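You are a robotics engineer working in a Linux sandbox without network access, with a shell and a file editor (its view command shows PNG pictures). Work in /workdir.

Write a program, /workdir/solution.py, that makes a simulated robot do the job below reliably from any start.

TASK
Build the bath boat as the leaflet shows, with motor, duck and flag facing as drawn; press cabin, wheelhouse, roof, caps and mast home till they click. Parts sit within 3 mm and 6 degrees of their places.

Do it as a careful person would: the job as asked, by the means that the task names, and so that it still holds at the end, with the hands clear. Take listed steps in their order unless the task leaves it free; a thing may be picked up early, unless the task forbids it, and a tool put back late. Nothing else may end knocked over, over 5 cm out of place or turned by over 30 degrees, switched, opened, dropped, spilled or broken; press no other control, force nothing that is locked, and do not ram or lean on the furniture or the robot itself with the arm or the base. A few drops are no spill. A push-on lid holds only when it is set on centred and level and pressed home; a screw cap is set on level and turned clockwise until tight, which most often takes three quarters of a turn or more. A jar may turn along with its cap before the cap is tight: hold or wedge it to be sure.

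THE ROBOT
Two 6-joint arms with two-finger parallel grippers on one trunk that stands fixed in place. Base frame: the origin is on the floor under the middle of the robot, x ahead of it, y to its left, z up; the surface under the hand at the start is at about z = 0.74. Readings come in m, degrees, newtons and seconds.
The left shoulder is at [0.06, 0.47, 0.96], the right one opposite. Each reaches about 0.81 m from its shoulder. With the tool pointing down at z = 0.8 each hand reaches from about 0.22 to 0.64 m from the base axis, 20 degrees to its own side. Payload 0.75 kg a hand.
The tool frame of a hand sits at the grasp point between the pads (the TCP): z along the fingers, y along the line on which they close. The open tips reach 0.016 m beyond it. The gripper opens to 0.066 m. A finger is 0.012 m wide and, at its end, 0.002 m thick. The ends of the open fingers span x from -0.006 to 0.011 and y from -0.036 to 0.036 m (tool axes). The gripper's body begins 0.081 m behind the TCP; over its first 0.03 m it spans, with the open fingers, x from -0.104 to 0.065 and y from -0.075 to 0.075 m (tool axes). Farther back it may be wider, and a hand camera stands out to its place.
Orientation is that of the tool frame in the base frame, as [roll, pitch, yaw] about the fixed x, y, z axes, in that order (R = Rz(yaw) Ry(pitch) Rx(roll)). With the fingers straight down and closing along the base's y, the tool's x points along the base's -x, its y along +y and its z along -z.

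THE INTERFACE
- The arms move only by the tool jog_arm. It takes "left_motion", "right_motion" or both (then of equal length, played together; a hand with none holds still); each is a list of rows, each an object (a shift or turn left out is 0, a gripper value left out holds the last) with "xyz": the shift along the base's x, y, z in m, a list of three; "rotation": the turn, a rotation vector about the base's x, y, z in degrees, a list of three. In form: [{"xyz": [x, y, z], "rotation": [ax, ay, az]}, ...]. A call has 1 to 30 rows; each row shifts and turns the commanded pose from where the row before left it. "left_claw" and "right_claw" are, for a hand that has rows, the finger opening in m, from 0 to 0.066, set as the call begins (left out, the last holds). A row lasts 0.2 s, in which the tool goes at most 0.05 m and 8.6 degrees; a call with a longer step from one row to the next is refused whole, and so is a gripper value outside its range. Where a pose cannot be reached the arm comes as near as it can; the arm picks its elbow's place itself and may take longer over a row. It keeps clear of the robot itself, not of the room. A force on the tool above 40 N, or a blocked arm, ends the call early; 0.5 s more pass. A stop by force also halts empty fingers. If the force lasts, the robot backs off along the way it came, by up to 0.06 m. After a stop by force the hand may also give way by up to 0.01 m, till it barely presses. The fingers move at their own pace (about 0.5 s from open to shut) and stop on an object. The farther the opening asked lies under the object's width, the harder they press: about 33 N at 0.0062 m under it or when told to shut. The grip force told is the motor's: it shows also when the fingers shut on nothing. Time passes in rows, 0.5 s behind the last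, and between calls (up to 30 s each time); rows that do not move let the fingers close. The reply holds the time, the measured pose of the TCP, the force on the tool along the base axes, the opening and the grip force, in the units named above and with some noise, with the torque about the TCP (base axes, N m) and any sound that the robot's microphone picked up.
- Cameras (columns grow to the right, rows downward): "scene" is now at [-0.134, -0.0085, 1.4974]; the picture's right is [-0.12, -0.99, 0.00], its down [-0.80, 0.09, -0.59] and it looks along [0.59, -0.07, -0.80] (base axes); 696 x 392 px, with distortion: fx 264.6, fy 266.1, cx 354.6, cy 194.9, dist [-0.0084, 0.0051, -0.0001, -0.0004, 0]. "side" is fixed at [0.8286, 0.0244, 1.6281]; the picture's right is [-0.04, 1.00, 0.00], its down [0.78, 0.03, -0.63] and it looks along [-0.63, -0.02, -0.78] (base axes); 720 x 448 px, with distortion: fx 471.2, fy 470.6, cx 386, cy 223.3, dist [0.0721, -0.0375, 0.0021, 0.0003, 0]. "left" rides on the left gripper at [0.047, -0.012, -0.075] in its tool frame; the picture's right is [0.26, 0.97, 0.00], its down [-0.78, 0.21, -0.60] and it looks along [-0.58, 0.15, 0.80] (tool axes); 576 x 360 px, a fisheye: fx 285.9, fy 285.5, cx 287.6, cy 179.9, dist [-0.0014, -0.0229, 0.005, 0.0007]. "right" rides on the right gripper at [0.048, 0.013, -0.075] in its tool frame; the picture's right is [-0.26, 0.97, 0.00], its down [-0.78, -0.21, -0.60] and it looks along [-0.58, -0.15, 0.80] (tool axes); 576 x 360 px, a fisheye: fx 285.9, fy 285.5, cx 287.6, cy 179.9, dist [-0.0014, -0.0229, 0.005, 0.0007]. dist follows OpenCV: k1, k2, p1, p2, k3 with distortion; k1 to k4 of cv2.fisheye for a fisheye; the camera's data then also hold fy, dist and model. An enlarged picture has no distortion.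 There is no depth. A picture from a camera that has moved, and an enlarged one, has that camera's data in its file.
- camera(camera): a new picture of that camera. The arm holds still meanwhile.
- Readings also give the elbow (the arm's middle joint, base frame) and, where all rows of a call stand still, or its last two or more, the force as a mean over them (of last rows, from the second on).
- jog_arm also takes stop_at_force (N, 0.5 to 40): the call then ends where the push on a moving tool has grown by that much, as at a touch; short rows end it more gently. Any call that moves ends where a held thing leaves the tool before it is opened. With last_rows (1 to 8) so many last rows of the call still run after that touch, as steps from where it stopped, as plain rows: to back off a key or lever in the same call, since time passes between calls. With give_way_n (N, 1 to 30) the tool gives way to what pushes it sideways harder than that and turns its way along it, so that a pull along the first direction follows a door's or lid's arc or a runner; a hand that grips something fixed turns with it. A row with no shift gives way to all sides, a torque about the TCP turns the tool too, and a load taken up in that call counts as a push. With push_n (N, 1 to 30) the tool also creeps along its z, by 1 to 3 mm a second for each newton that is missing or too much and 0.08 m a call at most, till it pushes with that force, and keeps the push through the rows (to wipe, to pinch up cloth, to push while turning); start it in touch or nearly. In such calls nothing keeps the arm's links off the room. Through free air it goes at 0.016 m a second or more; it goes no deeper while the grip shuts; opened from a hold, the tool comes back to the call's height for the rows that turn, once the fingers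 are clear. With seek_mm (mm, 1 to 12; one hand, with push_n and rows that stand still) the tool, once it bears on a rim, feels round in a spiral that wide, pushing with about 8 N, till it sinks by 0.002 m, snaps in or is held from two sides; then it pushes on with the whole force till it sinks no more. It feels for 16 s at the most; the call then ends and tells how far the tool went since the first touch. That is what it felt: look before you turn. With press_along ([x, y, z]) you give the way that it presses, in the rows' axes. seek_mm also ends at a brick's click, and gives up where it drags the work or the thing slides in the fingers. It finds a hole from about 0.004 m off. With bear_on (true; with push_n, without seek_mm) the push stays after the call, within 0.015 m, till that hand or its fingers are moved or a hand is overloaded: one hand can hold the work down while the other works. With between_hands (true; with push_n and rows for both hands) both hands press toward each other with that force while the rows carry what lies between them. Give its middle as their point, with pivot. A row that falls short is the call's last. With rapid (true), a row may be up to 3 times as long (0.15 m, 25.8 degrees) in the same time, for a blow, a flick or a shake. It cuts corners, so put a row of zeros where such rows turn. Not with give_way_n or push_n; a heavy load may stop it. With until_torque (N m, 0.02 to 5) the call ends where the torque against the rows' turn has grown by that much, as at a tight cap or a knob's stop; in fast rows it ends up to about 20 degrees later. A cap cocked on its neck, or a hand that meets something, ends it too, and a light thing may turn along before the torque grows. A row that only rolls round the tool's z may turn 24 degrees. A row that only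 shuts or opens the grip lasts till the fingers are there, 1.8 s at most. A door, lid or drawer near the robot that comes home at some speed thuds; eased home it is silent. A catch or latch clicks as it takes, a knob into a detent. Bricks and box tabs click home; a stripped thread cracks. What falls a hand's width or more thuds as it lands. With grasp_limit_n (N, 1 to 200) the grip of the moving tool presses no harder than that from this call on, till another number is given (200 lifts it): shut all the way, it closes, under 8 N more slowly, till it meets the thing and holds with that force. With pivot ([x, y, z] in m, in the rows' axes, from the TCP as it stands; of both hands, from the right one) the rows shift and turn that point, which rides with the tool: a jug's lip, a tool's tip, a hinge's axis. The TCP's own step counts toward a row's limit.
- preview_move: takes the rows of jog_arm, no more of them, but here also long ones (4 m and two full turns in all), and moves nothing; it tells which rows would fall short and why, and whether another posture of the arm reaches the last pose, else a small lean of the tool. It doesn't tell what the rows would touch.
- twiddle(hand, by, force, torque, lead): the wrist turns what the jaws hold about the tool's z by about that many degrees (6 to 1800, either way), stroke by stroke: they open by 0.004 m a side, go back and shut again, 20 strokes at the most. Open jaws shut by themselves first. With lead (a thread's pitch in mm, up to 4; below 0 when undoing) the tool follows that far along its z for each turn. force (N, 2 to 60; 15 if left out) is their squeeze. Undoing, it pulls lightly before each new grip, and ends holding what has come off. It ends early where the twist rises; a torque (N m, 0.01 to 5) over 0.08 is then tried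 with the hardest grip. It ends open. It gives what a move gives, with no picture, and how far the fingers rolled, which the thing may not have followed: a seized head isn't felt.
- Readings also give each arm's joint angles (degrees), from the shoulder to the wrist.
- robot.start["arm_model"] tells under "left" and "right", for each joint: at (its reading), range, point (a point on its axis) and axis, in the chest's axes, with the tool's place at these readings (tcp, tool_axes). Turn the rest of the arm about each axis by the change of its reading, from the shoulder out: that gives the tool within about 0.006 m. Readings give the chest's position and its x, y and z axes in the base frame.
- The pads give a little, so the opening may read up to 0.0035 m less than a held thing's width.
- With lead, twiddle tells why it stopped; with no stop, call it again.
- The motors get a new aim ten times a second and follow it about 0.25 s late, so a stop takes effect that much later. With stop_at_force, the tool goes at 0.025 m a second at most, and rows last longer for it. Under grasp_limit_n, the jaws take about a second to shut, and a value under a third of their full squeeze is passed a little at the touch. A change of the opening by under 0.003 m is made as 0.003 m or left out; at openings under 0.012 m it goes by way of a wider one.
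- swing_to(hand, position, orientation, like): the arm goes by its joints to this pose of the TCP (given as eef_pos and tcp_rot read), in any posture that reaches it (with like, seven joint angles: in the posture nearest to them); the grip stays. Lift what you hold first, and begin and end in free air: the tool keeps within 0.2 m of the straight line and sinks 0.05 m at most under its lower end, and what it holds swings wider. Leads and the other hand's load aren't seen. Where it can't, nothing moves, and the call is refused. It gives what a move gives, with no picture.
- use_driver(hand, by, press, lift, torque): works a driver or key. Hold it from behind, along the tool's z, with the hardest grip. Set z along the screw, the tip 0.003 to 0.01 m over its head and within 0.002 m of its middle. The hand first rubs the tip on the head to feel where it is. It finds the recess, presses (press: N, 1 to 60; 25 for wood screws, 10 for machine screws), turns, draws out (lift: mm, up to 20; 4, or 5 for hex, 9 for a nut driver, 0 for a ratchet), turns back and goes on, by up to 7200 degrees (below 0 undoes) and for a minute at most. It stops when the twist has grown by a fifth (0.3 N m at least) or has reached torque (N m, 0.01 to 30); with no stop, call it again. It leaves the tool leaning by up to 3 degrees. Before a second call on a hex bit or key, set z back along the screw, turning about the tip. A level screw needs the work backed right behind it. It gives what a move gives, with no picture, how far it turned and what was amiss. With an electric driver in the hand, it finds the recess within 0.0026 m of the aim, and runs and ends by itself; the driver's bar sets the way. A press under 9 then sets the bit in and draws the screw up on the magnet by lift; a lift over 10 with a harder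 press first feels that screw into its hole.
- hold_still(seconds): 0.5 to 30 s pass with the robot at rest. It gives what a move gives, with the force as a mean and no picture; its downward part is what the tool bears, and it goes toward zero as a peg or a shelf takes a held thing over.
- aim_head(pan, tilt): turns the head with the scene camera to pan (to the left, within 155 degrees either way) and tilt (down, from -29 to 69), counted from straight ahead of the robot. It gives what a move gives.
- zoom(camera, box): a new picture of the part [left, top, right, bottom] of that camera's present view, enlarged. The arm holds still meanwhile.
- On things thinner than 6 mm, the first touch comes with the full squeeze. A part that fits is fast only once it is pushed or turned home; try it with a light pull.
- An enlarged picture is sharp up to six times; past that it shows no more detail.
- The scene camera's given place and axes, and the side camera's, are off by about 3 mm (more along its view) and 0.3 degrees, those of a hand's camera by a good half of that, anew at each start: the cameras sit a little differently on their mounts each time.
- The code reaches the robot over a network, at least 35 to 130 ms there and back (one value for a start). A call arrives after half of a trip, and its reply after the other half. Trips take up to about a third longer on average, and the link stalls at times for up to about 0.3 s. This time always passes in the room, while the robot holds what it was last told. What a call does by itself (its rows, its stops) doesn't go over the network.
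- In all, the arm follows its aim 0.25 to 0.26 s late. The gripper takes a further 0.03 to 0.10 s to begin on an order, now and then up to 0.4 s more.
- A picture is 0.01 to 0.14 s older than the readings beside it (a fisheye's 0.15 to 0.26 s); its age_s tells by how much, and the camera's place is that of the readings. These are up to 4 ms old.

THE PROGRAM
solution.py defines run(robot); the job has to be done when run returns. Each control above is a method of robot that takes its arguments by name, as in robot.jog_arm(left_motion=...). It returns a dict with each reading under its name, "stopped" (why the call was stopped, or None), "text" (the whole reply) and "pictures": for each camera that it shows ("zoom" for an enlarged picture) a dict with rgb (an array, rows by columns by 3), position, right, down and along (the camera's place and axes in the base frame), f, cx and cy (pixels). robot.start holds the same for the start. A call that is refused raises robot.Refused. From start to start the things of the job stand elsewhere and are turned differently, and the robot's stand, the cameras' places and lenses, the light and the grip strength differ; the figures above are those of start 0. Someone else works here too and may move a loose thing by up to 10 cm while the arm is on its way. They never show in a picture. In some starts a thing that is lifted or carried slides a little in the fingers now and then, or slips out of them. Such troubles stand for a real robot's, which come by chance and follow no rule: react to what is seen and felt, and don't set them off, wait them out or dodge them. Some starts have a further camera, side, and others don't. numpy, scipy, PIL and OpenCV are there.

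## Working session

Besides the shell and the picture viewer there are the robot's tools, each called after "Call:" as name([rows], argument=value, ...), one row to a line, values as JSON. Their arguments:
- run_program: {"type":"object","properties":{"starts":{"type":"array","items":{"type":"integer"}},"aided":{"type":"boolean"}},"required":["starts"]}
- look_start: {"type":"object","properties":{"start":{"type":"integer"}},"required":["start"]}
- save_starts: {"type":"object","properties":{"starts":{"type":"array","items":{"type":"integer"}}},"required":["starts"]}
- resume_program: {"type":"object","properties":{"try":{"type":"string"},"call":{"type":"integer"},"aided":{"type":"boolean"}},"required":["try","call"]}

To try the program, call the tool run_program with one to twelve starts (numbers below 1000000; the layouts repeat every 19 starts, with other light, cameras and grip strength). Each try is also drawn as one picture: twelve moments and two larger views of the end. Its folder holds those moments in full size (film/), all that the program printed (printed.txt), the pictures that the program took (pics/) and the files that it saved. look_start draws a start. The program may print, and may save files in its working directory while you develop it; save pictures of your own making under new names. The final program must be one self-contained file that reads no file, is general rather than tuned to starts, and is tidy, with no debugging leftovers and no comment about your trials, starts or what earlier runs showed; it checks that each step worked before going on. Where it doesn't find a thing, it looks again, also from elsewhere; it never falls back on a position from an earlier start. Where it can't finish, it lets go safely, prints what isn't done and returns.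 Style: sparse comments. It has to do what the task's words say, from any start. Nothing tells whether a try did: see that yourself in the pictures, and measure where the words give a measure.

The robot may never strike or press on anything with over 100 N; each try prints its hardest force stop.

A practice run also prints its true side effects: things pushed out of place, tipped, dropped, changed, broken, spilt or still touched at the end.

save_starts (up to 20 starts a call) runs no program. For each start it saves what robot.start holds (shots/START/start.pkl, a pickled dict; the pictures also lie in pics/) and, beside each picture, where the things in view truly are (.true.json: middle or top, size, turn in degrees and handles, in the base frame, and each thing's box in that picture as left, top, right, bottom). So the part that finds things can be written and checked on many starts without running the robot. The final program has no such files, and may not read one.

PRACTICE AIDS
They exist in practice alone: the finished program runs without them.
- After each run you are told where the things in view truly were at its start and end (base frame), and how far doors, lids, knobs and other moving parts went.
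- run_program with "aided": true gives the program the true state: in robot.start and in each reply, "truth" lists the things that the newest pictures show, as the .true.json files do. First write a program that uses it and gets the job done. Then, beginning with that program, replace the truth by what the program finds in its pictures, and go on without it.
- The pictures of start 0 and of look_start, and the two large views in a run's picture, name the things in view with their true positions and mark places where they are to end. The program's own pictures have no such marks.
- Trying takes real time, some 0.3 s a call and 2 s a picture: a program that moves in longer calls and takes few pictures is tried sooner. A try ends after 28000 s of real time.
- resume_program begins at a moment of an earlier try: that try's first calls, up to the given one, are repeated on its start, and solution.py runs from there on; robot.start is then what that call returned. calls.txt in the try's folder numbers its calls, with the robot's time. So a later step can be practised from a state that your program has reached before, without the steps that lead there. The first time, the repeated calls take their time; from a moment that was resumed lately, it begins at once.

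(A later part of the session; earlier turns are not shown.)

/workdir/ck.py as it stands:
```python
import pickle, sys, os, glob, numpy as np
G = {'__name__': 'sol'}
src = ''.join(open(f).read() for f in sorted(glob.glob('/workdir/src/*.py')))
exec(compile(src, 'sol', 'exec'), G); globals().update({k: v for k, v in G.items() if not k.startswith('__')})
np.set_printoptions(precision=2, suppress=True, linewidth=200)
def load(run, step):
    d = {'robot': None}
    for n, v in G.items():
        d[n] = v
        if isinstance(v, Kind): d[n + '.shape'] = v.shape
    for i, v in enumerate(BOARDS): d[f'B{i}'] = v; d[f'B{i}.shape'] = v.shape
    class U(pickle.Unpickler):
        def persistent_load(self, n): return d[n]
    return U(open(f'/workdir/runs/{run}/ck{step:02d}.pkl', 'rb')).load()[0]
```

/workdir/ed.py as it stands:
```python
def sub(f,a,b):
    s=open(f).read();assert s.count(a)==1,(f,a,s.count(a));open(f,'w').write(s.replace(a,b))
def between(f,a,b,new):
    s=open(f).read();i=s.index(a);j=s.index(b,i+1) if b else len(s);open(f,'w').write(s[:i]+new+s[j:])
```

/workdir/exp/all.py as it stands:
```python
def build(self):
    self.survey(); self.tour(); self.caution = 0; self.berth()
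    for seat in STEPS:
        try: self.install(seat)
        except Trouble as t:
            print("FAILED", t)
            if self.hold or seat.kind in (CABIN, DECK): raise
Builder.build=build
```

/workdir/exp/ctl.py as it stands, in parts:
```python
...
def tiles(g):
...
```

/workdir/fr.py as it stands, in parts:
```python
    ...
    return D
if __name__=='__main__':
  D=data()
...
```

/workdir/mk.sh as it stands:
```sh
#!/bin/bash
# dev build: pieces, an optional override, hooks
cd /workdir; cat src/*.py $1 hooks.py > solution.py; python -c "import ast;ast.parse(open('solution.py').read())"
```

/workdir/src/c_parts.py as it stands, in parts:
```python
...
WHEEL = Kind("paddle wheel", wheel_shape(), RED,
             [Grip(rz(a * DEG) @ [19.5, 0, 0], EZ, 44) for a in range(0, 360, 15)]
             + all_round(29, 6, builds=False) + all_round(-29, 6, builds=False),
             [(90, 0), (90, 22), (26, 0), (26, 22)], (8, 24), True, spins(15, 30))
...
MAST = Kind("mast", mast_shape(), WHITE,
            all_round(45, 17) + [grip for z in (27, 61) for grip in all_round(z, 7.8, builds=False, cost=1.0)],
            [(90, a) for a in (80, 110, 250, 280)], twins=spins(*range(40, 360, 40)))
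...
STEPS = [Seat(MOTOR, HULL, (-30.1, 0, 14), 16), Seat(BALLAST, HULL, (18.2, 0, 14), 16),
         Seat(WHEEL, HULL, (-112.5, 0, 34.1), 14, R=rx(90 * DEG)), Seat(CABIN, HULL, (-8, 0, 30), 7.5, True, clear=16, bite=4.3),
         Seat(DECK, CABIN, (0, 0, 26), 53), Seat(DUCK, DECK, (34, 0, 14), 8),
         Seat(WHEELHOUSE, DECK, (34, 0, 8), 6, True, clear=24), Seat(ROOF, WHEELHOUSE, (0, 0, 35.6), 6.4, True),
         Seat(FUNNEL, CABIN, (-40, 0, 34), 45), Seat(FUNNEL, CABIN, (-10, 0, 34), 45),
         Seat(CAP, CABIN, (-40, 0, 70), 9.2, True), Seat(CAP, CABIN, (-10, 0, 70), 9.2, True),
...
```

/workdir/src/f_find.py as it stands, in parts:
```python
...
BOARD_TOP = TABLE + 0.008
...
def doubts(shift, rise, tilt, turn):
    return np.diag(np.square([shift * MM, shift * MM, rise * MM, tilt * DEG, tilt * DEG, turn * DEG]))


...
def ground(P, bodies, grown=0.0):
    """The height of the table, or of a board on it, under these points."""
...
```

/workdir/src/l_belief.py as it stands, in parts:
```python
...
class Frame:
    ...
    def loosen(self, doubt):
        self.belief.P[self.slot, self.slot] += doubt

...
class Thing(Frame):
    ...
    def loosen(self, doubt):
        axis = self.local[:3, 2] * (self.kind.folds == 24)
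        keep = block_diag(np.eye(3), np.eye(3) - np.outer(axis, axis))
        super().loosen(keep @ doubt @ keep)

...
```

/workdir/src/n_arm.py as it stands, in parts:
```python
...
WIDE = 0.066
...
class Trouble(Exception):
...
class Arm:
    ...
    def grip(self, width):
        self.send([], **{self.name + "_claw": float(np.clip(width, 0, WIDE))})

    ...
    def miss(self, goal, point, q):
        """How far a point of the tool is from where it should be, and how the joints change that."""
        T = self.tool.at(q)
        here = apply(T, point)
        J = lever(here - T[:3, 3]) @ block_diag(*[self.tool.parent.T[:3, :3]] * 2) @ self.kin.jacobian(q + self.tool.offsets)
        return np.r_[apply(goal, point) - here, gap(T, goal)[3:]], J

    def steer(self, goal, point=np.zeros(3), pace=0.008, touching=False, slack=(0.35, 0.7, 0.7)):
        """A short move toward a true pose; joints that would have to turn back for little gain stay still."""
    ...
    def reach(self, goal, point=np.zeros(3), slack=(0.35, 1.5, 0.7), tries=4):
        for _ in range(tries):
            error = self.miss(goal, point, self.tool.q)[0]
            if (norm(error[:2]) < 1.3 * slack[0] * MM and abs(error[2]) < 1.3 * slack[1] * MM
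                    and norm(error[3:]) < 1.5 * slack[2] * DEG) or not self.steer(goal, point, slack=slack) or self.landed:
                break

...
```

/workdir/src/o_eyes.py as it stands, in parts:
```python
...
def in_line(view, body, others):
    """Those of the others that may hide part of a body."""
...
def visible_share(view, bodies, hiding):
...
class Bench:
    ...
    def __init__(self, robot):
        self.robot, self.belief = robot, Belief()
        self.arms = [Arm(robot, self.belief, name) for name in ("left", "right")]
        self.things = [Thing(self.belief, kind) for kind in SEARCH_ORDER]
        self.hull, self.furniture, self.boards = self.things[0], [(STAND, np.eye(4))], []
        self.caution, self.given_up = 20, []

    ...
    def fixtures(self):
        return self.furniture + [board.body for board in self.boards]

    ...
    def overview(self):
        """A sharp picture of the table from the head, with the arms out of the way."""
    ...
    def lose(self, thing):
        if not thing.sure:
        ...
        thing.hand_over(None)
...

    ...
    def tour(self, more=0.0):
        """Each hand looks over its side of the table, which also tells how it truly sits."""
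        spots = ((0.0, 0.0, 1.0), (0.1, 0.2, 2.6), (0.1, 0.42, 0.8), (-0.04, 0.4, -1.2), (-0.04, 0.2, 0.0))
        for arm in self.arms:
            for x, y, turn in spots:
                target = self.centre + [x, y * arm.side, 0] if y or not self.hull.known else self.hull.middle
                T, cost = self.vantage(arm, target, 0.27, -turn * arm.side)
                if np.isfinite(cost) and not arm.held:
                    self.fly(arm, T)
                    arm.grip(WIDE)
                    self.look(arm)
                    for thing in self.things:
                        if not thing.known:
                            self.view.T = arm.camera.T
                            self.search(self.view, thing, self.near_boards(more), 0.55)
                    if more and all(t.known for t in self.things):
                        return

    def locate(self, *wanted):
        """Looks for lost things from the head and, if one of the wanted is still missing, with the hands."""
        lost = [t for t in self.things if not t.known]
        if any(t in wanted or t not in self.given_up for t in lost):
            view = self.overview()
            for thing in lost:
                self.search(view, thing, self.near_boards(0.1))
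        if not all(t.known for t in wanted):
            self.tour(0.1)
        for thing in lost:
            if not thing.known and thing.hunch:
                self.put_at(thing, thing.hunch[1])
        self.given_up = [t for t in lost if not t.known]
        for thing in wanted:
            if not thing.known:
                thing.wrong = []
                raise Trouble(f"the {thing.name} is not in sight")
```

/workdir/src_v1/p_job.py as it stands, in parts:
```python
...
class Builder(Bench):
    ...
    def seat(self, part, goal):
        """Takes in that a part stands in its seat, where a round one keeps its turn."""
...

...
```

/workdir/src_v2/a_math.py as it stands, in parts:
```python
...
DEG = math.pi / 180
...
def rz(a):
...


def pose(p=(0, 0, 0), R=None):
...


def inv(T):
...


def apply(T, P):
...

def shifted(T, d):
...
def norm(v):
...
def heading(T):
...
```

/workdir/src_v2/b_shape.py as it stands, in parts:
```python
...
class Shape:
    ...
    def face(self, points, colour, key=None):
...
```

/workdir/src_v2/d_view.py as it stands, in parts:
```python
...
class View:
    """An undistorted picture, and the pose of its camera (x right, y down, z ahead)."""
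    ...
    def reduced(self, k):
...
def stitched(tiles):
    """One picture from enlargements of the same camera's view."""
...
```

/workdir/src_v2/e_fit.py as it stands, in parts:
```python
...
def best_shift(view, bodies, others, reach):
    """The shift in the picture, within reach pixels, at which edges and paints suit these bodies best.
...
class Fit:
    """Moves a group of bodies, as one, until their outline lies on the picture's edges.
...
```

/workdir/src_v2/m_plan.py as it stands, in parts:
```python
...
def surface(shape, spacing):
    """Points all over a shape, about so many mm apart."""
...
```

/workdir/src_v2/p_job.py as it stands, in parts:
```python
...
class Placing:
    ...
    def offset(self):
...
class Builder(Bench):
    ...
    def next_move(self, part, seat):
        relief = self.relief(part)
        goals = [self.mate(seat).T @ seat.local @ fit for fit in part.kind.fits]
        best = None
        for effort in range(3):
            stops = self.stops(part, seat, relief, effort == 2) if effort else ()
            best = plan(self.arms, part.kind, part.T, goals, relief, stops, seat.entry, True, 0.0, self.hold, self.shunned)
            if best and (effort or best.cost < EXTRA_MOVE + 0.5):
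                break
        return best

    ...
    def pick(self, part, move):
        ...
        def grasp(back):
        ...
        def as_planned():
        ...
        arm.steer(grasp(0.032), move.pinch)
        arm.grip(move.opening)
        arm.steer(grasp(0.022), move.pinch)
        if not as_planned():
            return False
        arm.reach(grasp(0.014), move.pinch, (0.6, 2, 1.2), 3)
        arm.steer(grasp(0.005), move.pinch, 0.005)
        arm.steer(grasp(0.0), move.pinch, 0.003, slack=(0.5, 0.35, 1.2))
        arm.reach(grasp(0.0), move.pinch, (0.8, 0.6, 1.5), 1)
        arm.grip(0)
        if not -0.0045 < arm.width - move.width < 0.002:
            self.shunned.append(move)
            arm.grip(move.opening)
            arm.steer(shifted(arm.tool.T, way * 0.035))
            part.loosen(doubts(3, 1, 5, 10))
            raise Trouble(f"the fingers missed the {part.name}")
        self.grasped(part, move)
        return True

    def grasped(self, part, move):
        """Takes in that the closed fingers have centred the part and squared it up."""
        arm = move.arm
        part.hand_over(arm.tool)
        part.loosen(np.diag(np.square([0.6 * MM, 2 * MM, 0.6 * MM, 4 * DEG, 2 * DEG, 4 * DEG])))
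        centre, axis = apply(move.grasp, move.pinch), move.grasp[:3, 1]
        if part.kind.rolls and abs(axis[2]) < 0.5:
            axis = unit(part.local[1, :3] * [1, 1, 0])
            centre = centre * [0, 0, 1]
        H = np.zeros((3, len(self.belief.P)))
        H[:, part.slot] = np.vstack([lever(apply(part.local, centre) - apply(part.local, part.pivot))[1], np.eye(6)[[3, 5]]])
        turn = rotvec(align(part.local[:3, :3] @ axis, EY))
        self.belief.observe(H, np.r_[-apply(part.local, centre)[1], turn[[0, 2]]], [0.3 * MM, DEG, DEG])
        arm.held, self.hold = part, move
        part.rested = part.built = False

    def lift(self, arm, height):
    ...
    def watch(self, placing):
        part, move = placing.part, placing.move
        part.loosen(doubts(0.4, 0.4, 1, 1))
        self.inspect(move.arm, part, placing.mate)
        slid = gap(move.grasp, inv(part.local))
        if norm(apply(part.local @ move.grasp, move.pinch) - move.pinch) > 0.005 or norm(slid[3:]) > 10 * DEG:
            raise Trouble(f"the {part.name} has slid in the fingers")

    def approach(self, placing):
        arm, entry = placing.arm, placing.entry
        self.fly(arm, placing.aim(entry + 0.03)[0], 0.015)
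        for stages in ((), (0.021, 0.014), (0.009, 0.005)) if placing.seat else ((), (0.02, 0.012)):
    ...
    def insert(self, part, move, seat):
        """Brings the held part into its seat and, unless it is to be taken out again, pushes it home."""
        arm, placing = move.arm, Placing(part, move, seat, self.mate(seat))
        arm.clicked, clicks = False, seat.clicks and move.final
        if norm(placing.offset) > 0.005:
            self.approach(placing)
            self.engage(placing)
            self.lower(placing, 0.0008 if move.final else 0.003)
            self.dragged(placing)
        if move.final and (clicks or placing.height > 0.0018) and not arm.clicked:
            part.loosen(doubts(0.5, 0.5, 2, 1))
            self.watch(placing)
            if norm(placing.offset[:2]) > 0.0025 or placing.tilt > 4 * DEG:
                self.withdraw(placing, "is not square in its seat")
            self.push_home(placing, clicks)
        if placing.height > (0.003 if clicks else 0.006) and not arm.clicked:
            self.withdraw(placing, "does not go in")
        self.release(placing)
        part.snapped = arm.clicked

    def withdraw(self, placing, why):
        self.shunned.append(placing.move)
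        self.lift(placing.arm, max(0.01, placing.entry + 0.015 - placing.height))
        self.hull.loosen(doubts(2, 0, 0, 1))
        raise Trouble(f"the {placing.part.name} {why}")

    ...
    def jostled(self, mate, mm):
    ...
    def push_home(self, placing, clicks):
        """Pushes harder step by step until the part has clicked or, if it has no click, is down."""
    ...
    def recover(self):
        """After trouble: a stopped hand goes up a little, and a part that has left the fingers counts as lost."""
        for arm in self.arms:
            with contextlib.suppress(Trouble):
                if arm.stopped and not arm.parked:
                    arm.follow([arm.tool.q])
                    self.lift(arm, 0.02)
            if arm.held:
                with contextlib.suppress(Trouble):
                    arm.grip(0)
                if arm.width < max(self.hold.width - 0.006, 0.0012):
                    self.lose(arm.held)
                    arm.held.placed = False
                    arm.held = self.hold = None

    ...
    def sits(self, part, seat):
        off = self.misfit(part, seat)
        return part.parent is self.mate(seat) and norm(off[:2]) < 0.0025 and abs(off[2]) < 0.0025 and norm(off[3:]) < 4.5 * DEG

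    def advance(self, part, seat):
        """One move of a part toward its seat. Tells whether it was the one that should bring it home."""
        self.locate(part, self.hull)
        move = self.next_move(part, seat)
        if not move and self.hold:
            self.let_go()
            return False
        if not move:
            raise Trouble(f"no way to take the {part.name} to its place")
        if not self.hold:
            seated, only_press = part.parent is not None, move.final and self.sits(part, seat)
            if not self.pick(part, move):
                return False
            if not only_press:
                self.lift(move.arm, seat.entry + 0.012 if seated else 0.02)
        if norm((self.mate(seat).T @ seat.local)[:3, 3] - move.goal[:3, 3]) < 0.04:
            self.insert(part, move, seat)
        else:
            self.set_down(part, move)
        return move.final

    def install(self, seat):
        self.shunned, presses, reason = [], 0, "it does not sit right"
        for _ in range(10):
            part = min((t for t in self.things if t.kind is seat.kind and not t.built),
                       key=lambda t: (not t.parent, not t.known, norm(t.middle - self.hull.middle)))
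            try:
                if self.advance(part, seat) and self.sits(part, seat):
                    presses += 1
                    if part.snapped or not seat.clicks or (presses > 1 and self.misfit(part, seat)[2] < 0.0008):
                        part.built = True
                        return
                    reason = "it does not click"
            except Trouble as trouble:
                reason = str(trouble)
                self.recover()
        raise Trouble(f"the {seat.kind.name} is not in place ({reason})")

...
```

View /tmp/m.png

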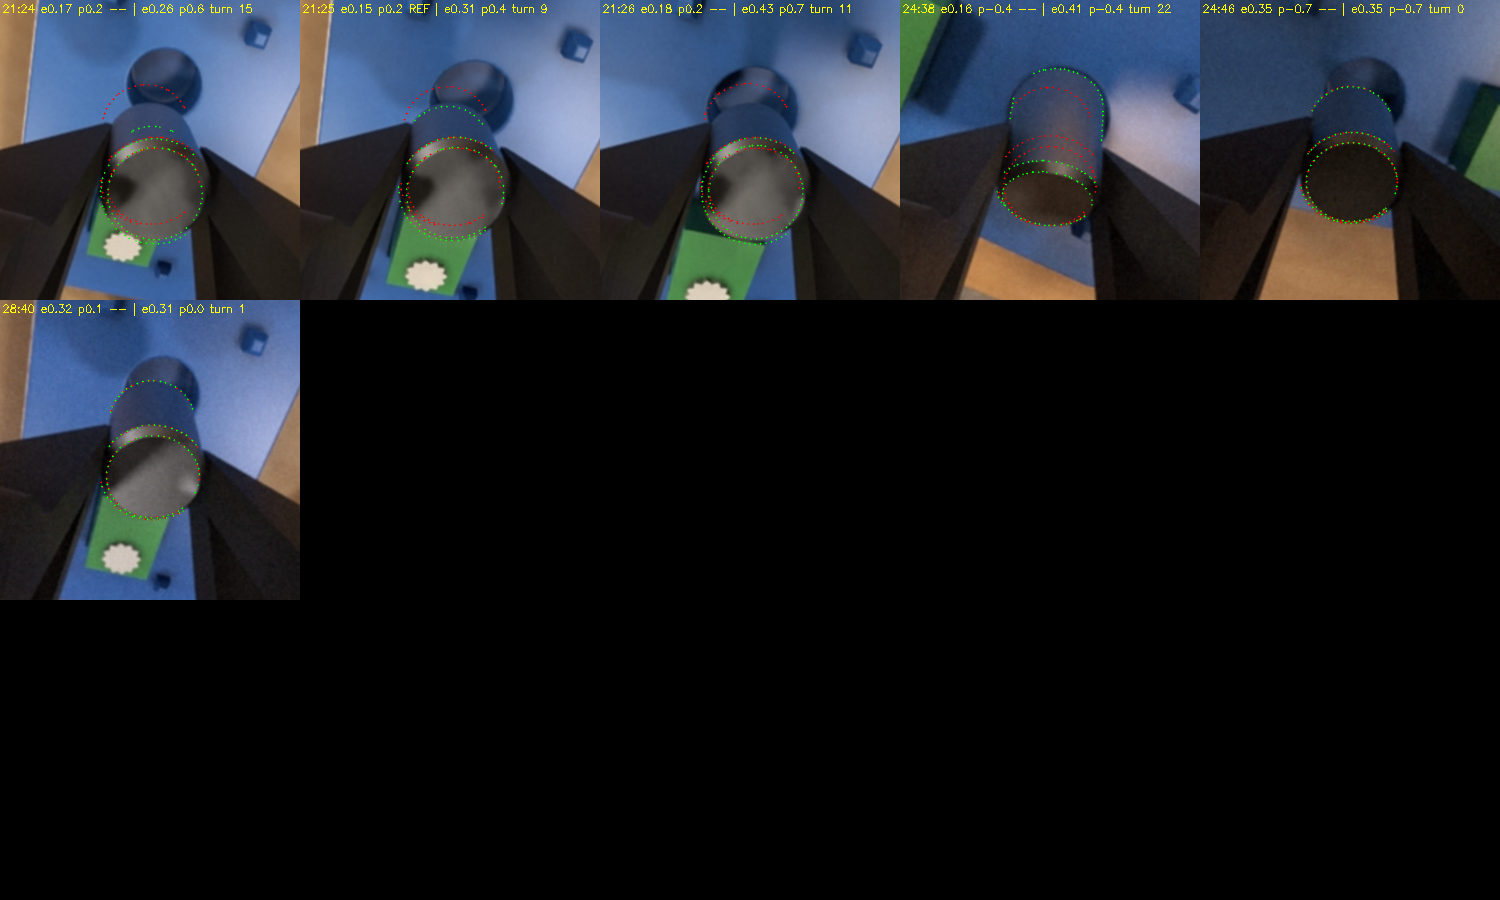

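```bash
cd /workdir && python - <<'E'
from ed import *
f='src/p_job.py'
sub(f,"""            arm.grip(WIDE)
        if not as_planned():
            return False
        planned = part.T
""","""            arm.grip(WIDE)
        if not part.parent and part is not self.hull:
            part.loosen(doubts(1, 2, 3, 3))
            part.rested = False
        if not as_planned():
            return False
        planned = part.T
""")
sub(f,"""        arm.reach(grasp(0.0), move.pinch, (0.8, 0.6, 1.5), 1)
        arm.grip(0)
        if not -0.0045""","""        if not arm.landed:
            arm.reach(grasp(0.0), move.pinch, (0.8, 0.6, 1.5), 2)
        if arm.miss(grasp(0.0), move.pinch, arm.tool.q)[0][2] > -0.0035:
            arm.grip(0)
        if not -0.0045""")
sub(f,"""            part.loosen(doubts(3, 1, 5, 10))
            raise""","""            part.loosen(doubts(3, 1, 5, 10))
            self.uneasy = True
            raise""")
sub(f,"""            raise Trouble(f"the {part.name} has slid in the fingers")
""","""            raise Trouble(f"the {part.name} has slid in the fingers")
        if part.doubted and placing.seat and len(self.shunned) < 3:
            self.shunned.append(move)
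            raise Trouble(f"the {part.name} hangs askew in the fingers")
""")
sub(f,"""            if norm(placing.offset[:2]) > 0.0025 or placing.tilt > 4 * DEG:
                self.withdraw(placing, "is not square in its seat")
            self.push_home(placing, clicks)
        if placing.height > (0.003 if clicks else 0.006) and not arm.clicked:
""","""            if part.kind is MAST:
                self.face(placing)
            if norm(placing.offset[:2]) < 0.0025 and placing.tilt < 4 * DEG:
                self.push_home(placing, clicks)
            elif clicks or placing.height > 0.005:
                self.withdraw(placing, "is not square in its seat")
        if placing.height > (0.003 if clicks else 0.008 if part.kind is WHEEL else 0.006) and not arm.clicked:
""")
sub(f,"""    def withdraw(self""","""    def face(self, placing):
        \"\"\"Turns a part in its round seat until it points the right way.\"\"\"
        for _ in range(3):
            turn = heading(inv(placing.part.T) @ placing.goal)
            if abs(turn) < 2 * DEG:
                return
            placing.arm.steer(placing.part.T @ pose(R=rz(turn)) @ inv(placing.part.local), placing.point, touching=True)
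            self.jostled(placing.mate, 1.5)
            self.watch(placing)

    def withdraw(self""")
sub(f,"""        part.rested = part.built = False
""","""        part.rested = part.built = part.doubted = False
""")
sub(f,"""                if arm.stopped and not arm.parked:
""","""                if arm.stopped and not arm.parked:
                    self.uneasy = True
""")
sub(f,"abs(off[2]) < 0.0025 and","abs(off[2]) < 0.003 and")
sub(f,"""        move = self.next_move(part, seat)
        if not move and self.hold:
""","""        move = None if self.hold and part.doubted else self.next_move(part, seat)
        if not move and self.hold:
""")
sub(f,"""        for effort in range(3):
            stops = self.stops(part, seat, relief, effort == 2) if effort else ()
""","""        for effort in range(1 if self.sits(part, seat) else 3):
            stops = self.stops(part, seat, relief, effort == 2) if effort else ()
""")
sub(f,"if self.advance(part, seat) and self.sits(part, seat):","if self.advance(part, seat) and (part.snapped or self.sits(part, seat)):")
f='src/o_eyes.py'
sub(f,"self.caution, self.given_up = 20, []","self.caution, self.given_up, self.uneasy = 20, [], False")
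sub(f,"""        lost = [t for t in self.things if not t.known]
        if any(t in wanted or t not in self.given_up for t in lost):
            view = self.overview()
            for thing in lost:
""","""        lost = [t for t in self.things if not t.known]
        if self.uneasy or any(t in wanted or t not in self.given_up for t in lost):
            view, self.uneasy = self.overview(), False
            self.review(view)
            lost = [t for t in self.things if not t.known]
            for thing in lost:
""")
sub(f,"""    def locate(self""","""    def review(self, view):
        \"\"\"Loose parts that the head's picture does not show at their places count as lost.\"\"\"
        standing = [t for t in self.things if t.known and not any(t is arm.held for arm in self.arms)]
        for thing in standing:
            if not thing.parent and thing is not self.hull:
                others = in_line(view, thing.body, [t.body for t in standing if t is not thing]) + self.furniture[:1]
                guess = best_shift(view.reduced(1.5), [thing.body], others, 12)[1][0][1]
                fit = Fit(view, [thing.body], doubts(8, 2, 3, 4), others, 6, guess)
                if fit.score < 0.2 and visible_share(view, [thing.body], others) > 0.6:
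                    self.lose(thing)

    def locate(self""")
E
cat dev.py | head -40; ls runs/019_start26 | grep -v look | head -30; ls runs/019_start26/pics | head -24
```

```text
import os,sys,pickle,time,json,glob
from PIL import Image
for _f in sorted(glob.glob('/workdir/src/*.py')): exec(compile(open(_f).read(),_f,'exec'))
from mont import mont
np.set_printoptions(precision=2,suppress=True,linewidth=200)
def overlay(view,outs,size=420,pad=12,box=None,cols=((0,255,255),(255,0,255),(0,255,0),(255,255,0)),r=6):
    uvs=[view.project(o.P)[0] if hasattr(o,'P') else o for o in outs]
    al=np.vstack(uvs)
    if len(al)==0: al=np.array([[0,0],view.size])
    lo,hi=(al.min(0)-pad,al.max(0)+pad) if box is None else (np.array(box[:2]),np.array(box[2:]))
    c=(lo+hi)/2;a=(hi-lo).max()/2;s=size/(2*a)
    im=cv2.warpAffine(view.rgb,np.array([[s,0,-s*(c[0]-a)],[0,s,-s*(c[1]-a)]]),(size,size),flags=cv2.INTER_CUBIC)
    for k,uv in enumerate(uvs):
        for p in (uv-(c-a))*s:
            cv2.circle(im,(int(p[0]*16),int(p[1]*16)),r,cols[k%len(cols)],-1,cv2.LINE_AA,4)
    return im
def label(im,t):
    im=np.ascontiguousarray(im)
    cv2.putText(im,t,(3,13),0,0.45,(0,0,0),3);cv2.putText(im,t,(3,13),0,0.45,(255,255,255),1);return im
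KINDS={'toy boat hull':HULL,'clockwork motor':MOTOR,'ballast weight':BALLAST,'paddle wheel':WHEEL,'boat cabin':CABIN,'upper deck':DECK,'duck captain':DUCK,'wheelhouse':WHEELHOUSE,'wheelhouse roof':ROOF,'boat funnel':FUNNEL,'funnel cap':CAP,'toy life ring':RING,'flag mast':MAST,'boat parts board':BOARDS[0],'boat trim board':BOARDS[1]}
calls.txt
ck00.pkl
ck01.pkl
ck02.pkl
ck03.pkl
ck04.pkl
ck05.pkl
ck06.pkl
ck07.pkl
ck08.pkl
ck09.pkl
ck10.pkl
ck11.pkl
ck12.pkl
ck13.pkl
film
film.png
log.txt
over0014.jpg
over0099.jpg
over0505.jpg
over0557.jpg
over0608.jpg
over0659.jpg
over0710.jpg
over0794.jpg
pics
printed.txt
sends.pkl
solution.py
000_left.json
000_left.png
000_right.json
000_right.png
000_scene.json
000_scene.png
000_side.json
000_side.png
008_scene.json
008_scene.png
009_zoom.json
009_zoom.png
010_zoom.json
010_zoom.png
011_zoom.json
011_zoom.png
012_zoom.json
012_zoom.png
013_zoom.json
013_zoom.png
014_zoom.json
014_zoom.png
015_zoom.json
015_zoom.png
```

```bash
cd /workdir && export OMP_NUM_THREADS=1 OPENBLAS_NUM_THREADS=1 && cat > rev.py <<'E'
from ck import *
import json
from PIL import Image
def pic(p):
    d=json.load(open(p+'.json')); d['rgb']=np.array(Image.open(p+'.png').convert('RGB')); return d
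rng=np.random.default_rng(0); good=[];bad=[]
for s in range(19,31):
    run=f'019_start{s}'; b=load(run,0)
    zs=sorted(glob.glob(f'runs/{run}/pics/*_zoom.png')); sc=sorted(glob.glob(f'runs/{run}/pics/*_scene.png'))[1]
    n0=int(os.path.basename(sc)[:3]); tiles=[]
    for k in range(1,20):
        p=f'runs/{run}/pics/{n0+k:03d}_zoom'
        if not os.path.exists(p+'.png'): break
        tiles.append(pic(p))
    view=View(stitched(tiles))
    for thing in b.things[1:]:
        for wrong in (0,1):
            a=rng.random()*6.28
            body=(thing.shape,shifted(thing.T,wrong*0.07*np.array([np.cos(a),np.sin(a),0])))
            others=in_line(view,body,[t.body for t in b.things if t is not thing])+b.furniture[:1]
            guess=best_shift(view.reduced(1.5),[body],others,12)[1][0][1]
            fit=Fit(view,[body],doubts(8,2,3,4),others,6,guess)
            sh=visible_share(view,[body],others)
            if sh>.6: (bad if wrong else good).append((round(fit.score,2),round(fit.edges,2),thing.name,s))
print(len(good),sorted(good)[:14]);print(len(bad),sorted(bad)[::-1][:24])
E
python rev.py
```

```text
166 [(0.53, 0.48, 'wheelhouse', 29), (0.55, 0.47, 'mast', 29), (0.55, 0.49, 'ballast', 20), (0.59, 0.47, 'wheelhouse', 24), (0.6, 0.5, 'wheelhouse', 23), (0.6, 0.52, 'ballast', 27), (0.61, 0.47, 'wheelhouse', 22), (0.62, 0.49, 'wheelhouse', 19), (0.62, 0.52, 'mast', 30), (0.63, 0.51, 'ballast', 22), (0.65, 0.55, 'wheelhouse', 30), (0.66, 0.52, 'wheelhouse', 20), (0.66, 0.53, 'ballast', 25), (0.66, 0.54, 'wheelhouse', 28)]
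153 [(0.29, 0.21, 'cabin', 20), (0.26, 0.24, 'ballast', 27), (0.17, 0.23, 'cabin', 29), (0.17, 0.19, 'cabin', 22), (0.15, 0.11, 'ballast', 29), (0.12, 0.21, 'deck', 22), (0.12, 0.07, 'ballast', 30), (0.11, 0.11, 'ballast', 22), (0.1, 0.21, 'deck', 29), (0.09, 0.11, 'ballast', 19), (0.08, 0.25, 'mast', 29), (0.08, 0.2, 'deck', 28), (0.08, 0.06, 'ballast', 23), (0.07, 0.05, 'ballast', 28), (0.05, 0.1, 'cabin', 27), (0.05, 0.03, 'ballast', 20), (0.04, 0.08, 'cabin', 23), (0.04, 0.05, 'wheelhouse', 23), (0.04, 0.03, 'ballast', 25), (0.03, 0.08, 'funnel', 22), (0.01, 0.06, 'ballast', 21), (0.0, 0.09, 'deck', 20), (0.0, 0.07, 'cabin', 24), (-0.0, 0.05, 'ballast', 26)]
```

```bash
cd /workdir && export OMP_NUM_THREADS=1 OPENBLAS_NUM_THREADS=1 && sed -i 's/if fit.score < 0.2 and visible_share/if fit.score < 0.36 and visible_share/' src/o_eyes.py && cat > moved.py <<'E'
from ck import *
import re,sys
from scipy.spatial import cKDTree
for run in sorted(glob.glob(f'runs/{sys.argv[1]}_start*')):
    run=run[5:]; cks=sorted(glob.glob(f'runs/{run}/ck*.pkl')); bs=[load(run,int(c[-6:-4])) for c in cks]
    for k,(a,b) in enumerate(zip(bs,bs[1:])):
        for i,(t,u) in enumerate(zip(a.things,b.things)):
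            d=u.middle-t.middle
            if not u.parent and norm(d)>.03 and (u.kind is not STEPS[k].kind or abs(d[2])<.002):
                P=apply(u.T,surface(u.shape,3))[:,:2]
                ds=sorted((round(cKDTree(apply(o.T,surface(o.shape,3))[:,:2]).query(P)[0].min()*1000),o.name) for o in b.things if o is not u)[:2]
                print(run,k,STEPS[k].kind.name,'|',u.name,np.round(t.middle,3),np.round(d*1000),'turn',round((heading(u.T)-heading(t.T))/DEG),ds,'stand',round((P[:,0].min()-.178)*1000))
E
python moved.py 019
```

```text
019_start20 5 duck | duck [0.45 0.22 0.76] [ -54. -509.    0.] turn -125 [(47, 'funnel'), (49, 'mast')] stand 211
019_start21 3 cabin | wheelhouse [0.34 0.13 0.77] [10. 64. -0.] turn -117 [(32, 'deck'), (42, 'duck')] stand 148
019_start23 6 wheelhouse | hull [ 0.29 -0.03  0.76] [-7. 45.  1.] turn 2 [(0, 'ballast'), (0, 'cabin')] stand 61
019_start24 9 funnel | duck [ 0.33 -0.01  0.82] [-111. -210.  -74.] turn 252 [(136, 'hull'), (194, 'deck')] stand 31
019_start29 6 wheelhouse | wheelhouse [0.36 0.24 0.77] [ 104. -548.   -1.] turn 32 [(23, 'mast'), (27, 'cap')] stand 261
```

```bash
cd /workdir && export OMP_NUM_THREADS=1 OPENBLAS_NUM_THREADS=1 && cat > moved.py <<'E'
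import pickle,glob,sys,numpy as np
for run in sorted(glob.glob(f'runs/{sys.argv[1]}_start*')):
    last={};heldsince={}
    for f in sorted(glob.glob(run+'/look*.pkl')):
        d=pickle.load(open(f,'rb'))
        if d['held'] is not None: heldsince[d['things'][d['held']][0]]=d['call']
        names=[u['name'] for u in d['truth'] or []]
        for u in d['truth'] or []:
            n=u['name']
            if n in('boat funnel','funnel cap'): continue
            c=np.array(u['centre'])
            if n in last:
                c0,call0,yaw0=last[n]
                was=any(k.split()[-1] in n and v>=call0-12 for k,v in heldsince.items())
                if np.linalg.norm(c-c0)>.025 and abs(c[2]-c0[2])<.003 and not was: print(run[-7:],n,call0,d['call'],np.round(c0,3),np.round((c-c0)*1000),round(u['yaw']-yaw0))
            last[n]=(c,d['call'],u['yaw'])
E
python moved.py 019
```

```text
start20 yellow plug 1086 1179 [ 0.624 -0.367  0.754] [  0. -42.   0.] 0
start21 wheelhouse 341 348 [0.343 0.134 0.765] [13. 63.  0.] 3
start22 toy boat hull 57 62 [0.471 0.05  0.763] [-69. -17.   0.] -1
start22 red plug 919 1319 [ 0.562 -0.456  0.754] [ 1. 42.  0.] -1
start23 toy life ring 1436 1449 [ 0.369 -0.426  0.753] [-70. -22.   0.] 4
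start24 toy life ring 1237 1248 [ 0.405 -0.397  0.753] [45. 80.  0.] 7
start25 clockwork motor 84 88 [0.525 0.245 0.756] [ -6. -62.   0.] -178
start26 clockwork motor 83 87 [0.259 0.169 0.752] [-45. -45.   0.] -3
start26 green plug 22 141 [0.524 0.357 0.754] [ 0. 42.  0.] 0
start26 green plug 145 427 [0.524 0.399 0.754] [  0. -42.   0.] 0
start26 yellow plug 1200 1240 [ 0.524 -0.317  0.754] [  0. -42.   0.] 0
start27 clockwork motor 85 90 [0.36  0.215 0.752] [ 41. -55.   0.] -3
start28 green plug 95 263 [0.574 0.257 0.754] [ 0. 42.  0.] 0
start28 green plug 267 638 [0.574 0.299 0.754] [  0. -42.   0.] 0
```

```bash
cd /workdir && export OMP_NUM_THREADS=1 OPENBLAS_NUM_THREADS=1 && cat > mc.py <<'E'
from ck import *
from scipy.spatial import cKDTree
import time
rng=np.random.default_rng(1); out=[]
def fix(b):
    b.uneasy=False
    for t in b.things: t.doubted=False
    for a in b.arms: a.landed=False
    b.hold=None; b.shunned=[]
    for a in b.arms: a.held=None
    return b
if __name__=='__main__':
  for rep in range(2):
    for s in range(19,31):
        run=f'019_start{s}'
        for step in range(14):
            if not os.path.exists(f'runs/{run}/ck{step:02d}.pkl'): continue
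            b=fix(load(run,step)); seat=STEPS[step]
            if not all(t.built for t in b.things if t.kind is seat.mate and t is not b.hull) or not all(t.known for t in b.things): continue
            part=[t for t in b.things if t.kind is seat.kind and not t.built][0]
            if part.parent or part.kind is MAST: continue
            T0=part.T; z0=ground(apply(T0,part.shape.convex),b.fixtures)
            tree=cKDTree(np.vstack([apply(o.T,surface(o.shape,3))[:,:2] for o in b.things if o is not part]+[P[P[:,2]>BOARD_TOP+.002,:2] for P in (apply(T,surface(sh,3)) for sh,T in b.fixtures[1:])]))
            for k in range(50):
                a=rng.random()*6.283; d=rng.uniform(.06,.1)*np.array([np.cos(a),np.sin(a),0]); T=shifted(T0,d); P=apply(T,surface(part.shape,3))
                gapp=min(tree.query(P[:,:2])[0].min(),P[:,0].min()-.178)
                if gapp>.012 and (ground(apply(T,part.shape.convex),b.fixtures)==z0).all(): break
            else: continue
            part.local=T; t0=time.time(); m=b.next_move(part,seat)
            print(run,step,part.name,np.round(part.middle,3),round(gapp*1000),m and round(m.cost,1),round(time.time()-t0),flush=True)
            out.append((run,step,b.things.index(part),T,m and m.cost)); pickle.dump(out,open('mc.pkl','wb'))
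E
nohup python mc.py > mc.log 2>&1 &
./mk.sh exp/all.py; sleep 60; cat mc.log
```

```text
019_start19 0 motor [0.25 0.18 0.76] 48 1.0 0
019_start19 1 ballast [0.4  0.24 0.76] 19 0.8 1
019_start19 2 paddle wheel [0.35 0.46 0.77] 64 7.7 7
019_start19 3 cabin [0.35 0.21 0.78] 13 4.9 1
019_start19 4 deck [0.29 0.27 0.76] 54 1.2 0
019_start19 5 duck [0.38 0.26 0.76] 49 0.9 0
019_start19 6 wheelhouse [0.45 0.26 0.77] 33 8.8 1
019_start19 7 roof [ 0.34 -0.23  0.76] 32 1.8 0
019_start19 8 funnel [ 0.31 -0.23  0.77] 86 0.6 1
019_start19 9 funnel [ 0.33 -0.53  0.75] 74 5.4 10
019_start19 12 life ring [ 0.31 -0.46  0.75] 50 None 1
019_start20 0 motor [0.55 0.11 0.75] 77 8.3 1
019_start20 1 ballast [0.53 0.12 0.75] 104 9.0 13
019_start20 3 cabin [0.41 0.26 0.79] 12 0.0 0
019_start20 4 deck [0.35 0.28 0.76] 18 1.1 0
019_start20 5 duck [0.38 0.2  0.76] 14 1.6 0
019_start20 6 wheelhouse [0.41 0.17 0.77] 56 8.3 1
019_start20 7 roof [ 0.38 -0.45  0.76] 77 1.8 0
019_start20 9 funnel [ 0.47 -0.28  0.77] 20 0.3 1
019_start20 10 cap [ 0.47 -0.24  0.76] 57 0.9 1
019_start21 0 motor [0.5  0.29 0.76] 23 1.5 0
019_start21 2 paddle wheel [0.42 0.15 0.78] 26 0.5 0
019_start21 4 deck [0.28 0.2  0.76] 15 4.2 1
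019_start21 5 duck [0.38 0.3  0.76] 22 0.8 0
019_start21 6 wheelhouse [0.3  0.28 0.77] 81 8.8 1
019_start22 0 motor [0.51 0.53 0.74] 48 None 0
019_start22 1 ballast [0.36 0.24 0.76] 22 0.8 0
019_start22 2 paddle wheel [0.42 0.32 0.78] 16 0.3 1
019_start22 4 deck [0.35 0.36 0.76] 29 1.1 0
019_start22 5 duck [0.35 0.31 0.76] 80 0.9 0
019_start23 1 ballast [0.44 0.22 0.76] 17 0.8 0
019_start23 2 paddle wheel [0.43 0.19 0.78] 22 0.3 1
019_start23 3 cabin [0.39 0.2  0.79] 19 0.0 0
019_start23 4 deck [0.36 0.28 0.76] 32 1.1 0
019_start23 5 duck [0.46 0.23 0.76] 12 5.8 3
019_start24 0 motor [0.57 0.12 0.75] 35 None 0
019_start24 1 ballast [0.5  0.32 0.76] 40 0.8 1
019_start24 2 paddle wheel [0.5  0.3  0.78] 15 0.3 0
019_start24 3 cabin [0.43 0.29 0.79] 28 0.3 0
019_start24 4 deck [0.41 0.35 0.76] 25 1.1 0
019_start24 5 duck [0.69 0.22 0.75] 22 None 0
019_start24 10 cap [ 0.46 -0.24  0.76] 115 1.7 0
019_start25 0 motor [0.49 0.18 0.76] 95 7.9 1
019_start25 1 ballast [0.46 0.23 0.76] 102 0.8 1
019_start25 3 cabin [0.42 0.32 0.79] 15 0.0 0
019_start25 4 deck [0.35 0.38 0.76] 13 1.2 0
019_start25 5 duck [0.38 0.36 0.76] 46 0.9 0
019_start25 6 wheelhouse [0.26 0.34 0.77] 58 6.8 1
019_start26 0 motor [0.21 0.13 0.75] 14 None 0
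019_start26 1 ballast [0.39 0.3  0.76] 33 0.8 1
019_start26 4 deck [0.31 0.36 0.76] 28 1.3 0
019_start26 5 duck [0.37 0.2  0.76] 16 2.1 0
019_start27 0 motor [0.26 0.21 0.75] 64 8.8 1
019_start27 2 paddle wheel [0.38 0.48 0.77] 18 0.7 0
019_start27 3 cabin [0.45 0.32 0.78] 26 4.6 1
019_start27 4 deck [0.36 0.41 0.76] 22 1.3 0
019_start27 5 duck [0.45 0.31 0.76] 93 1.1 0
019_start28 0 motor [0.59 0.18 0.75] 50 9.6 1
```

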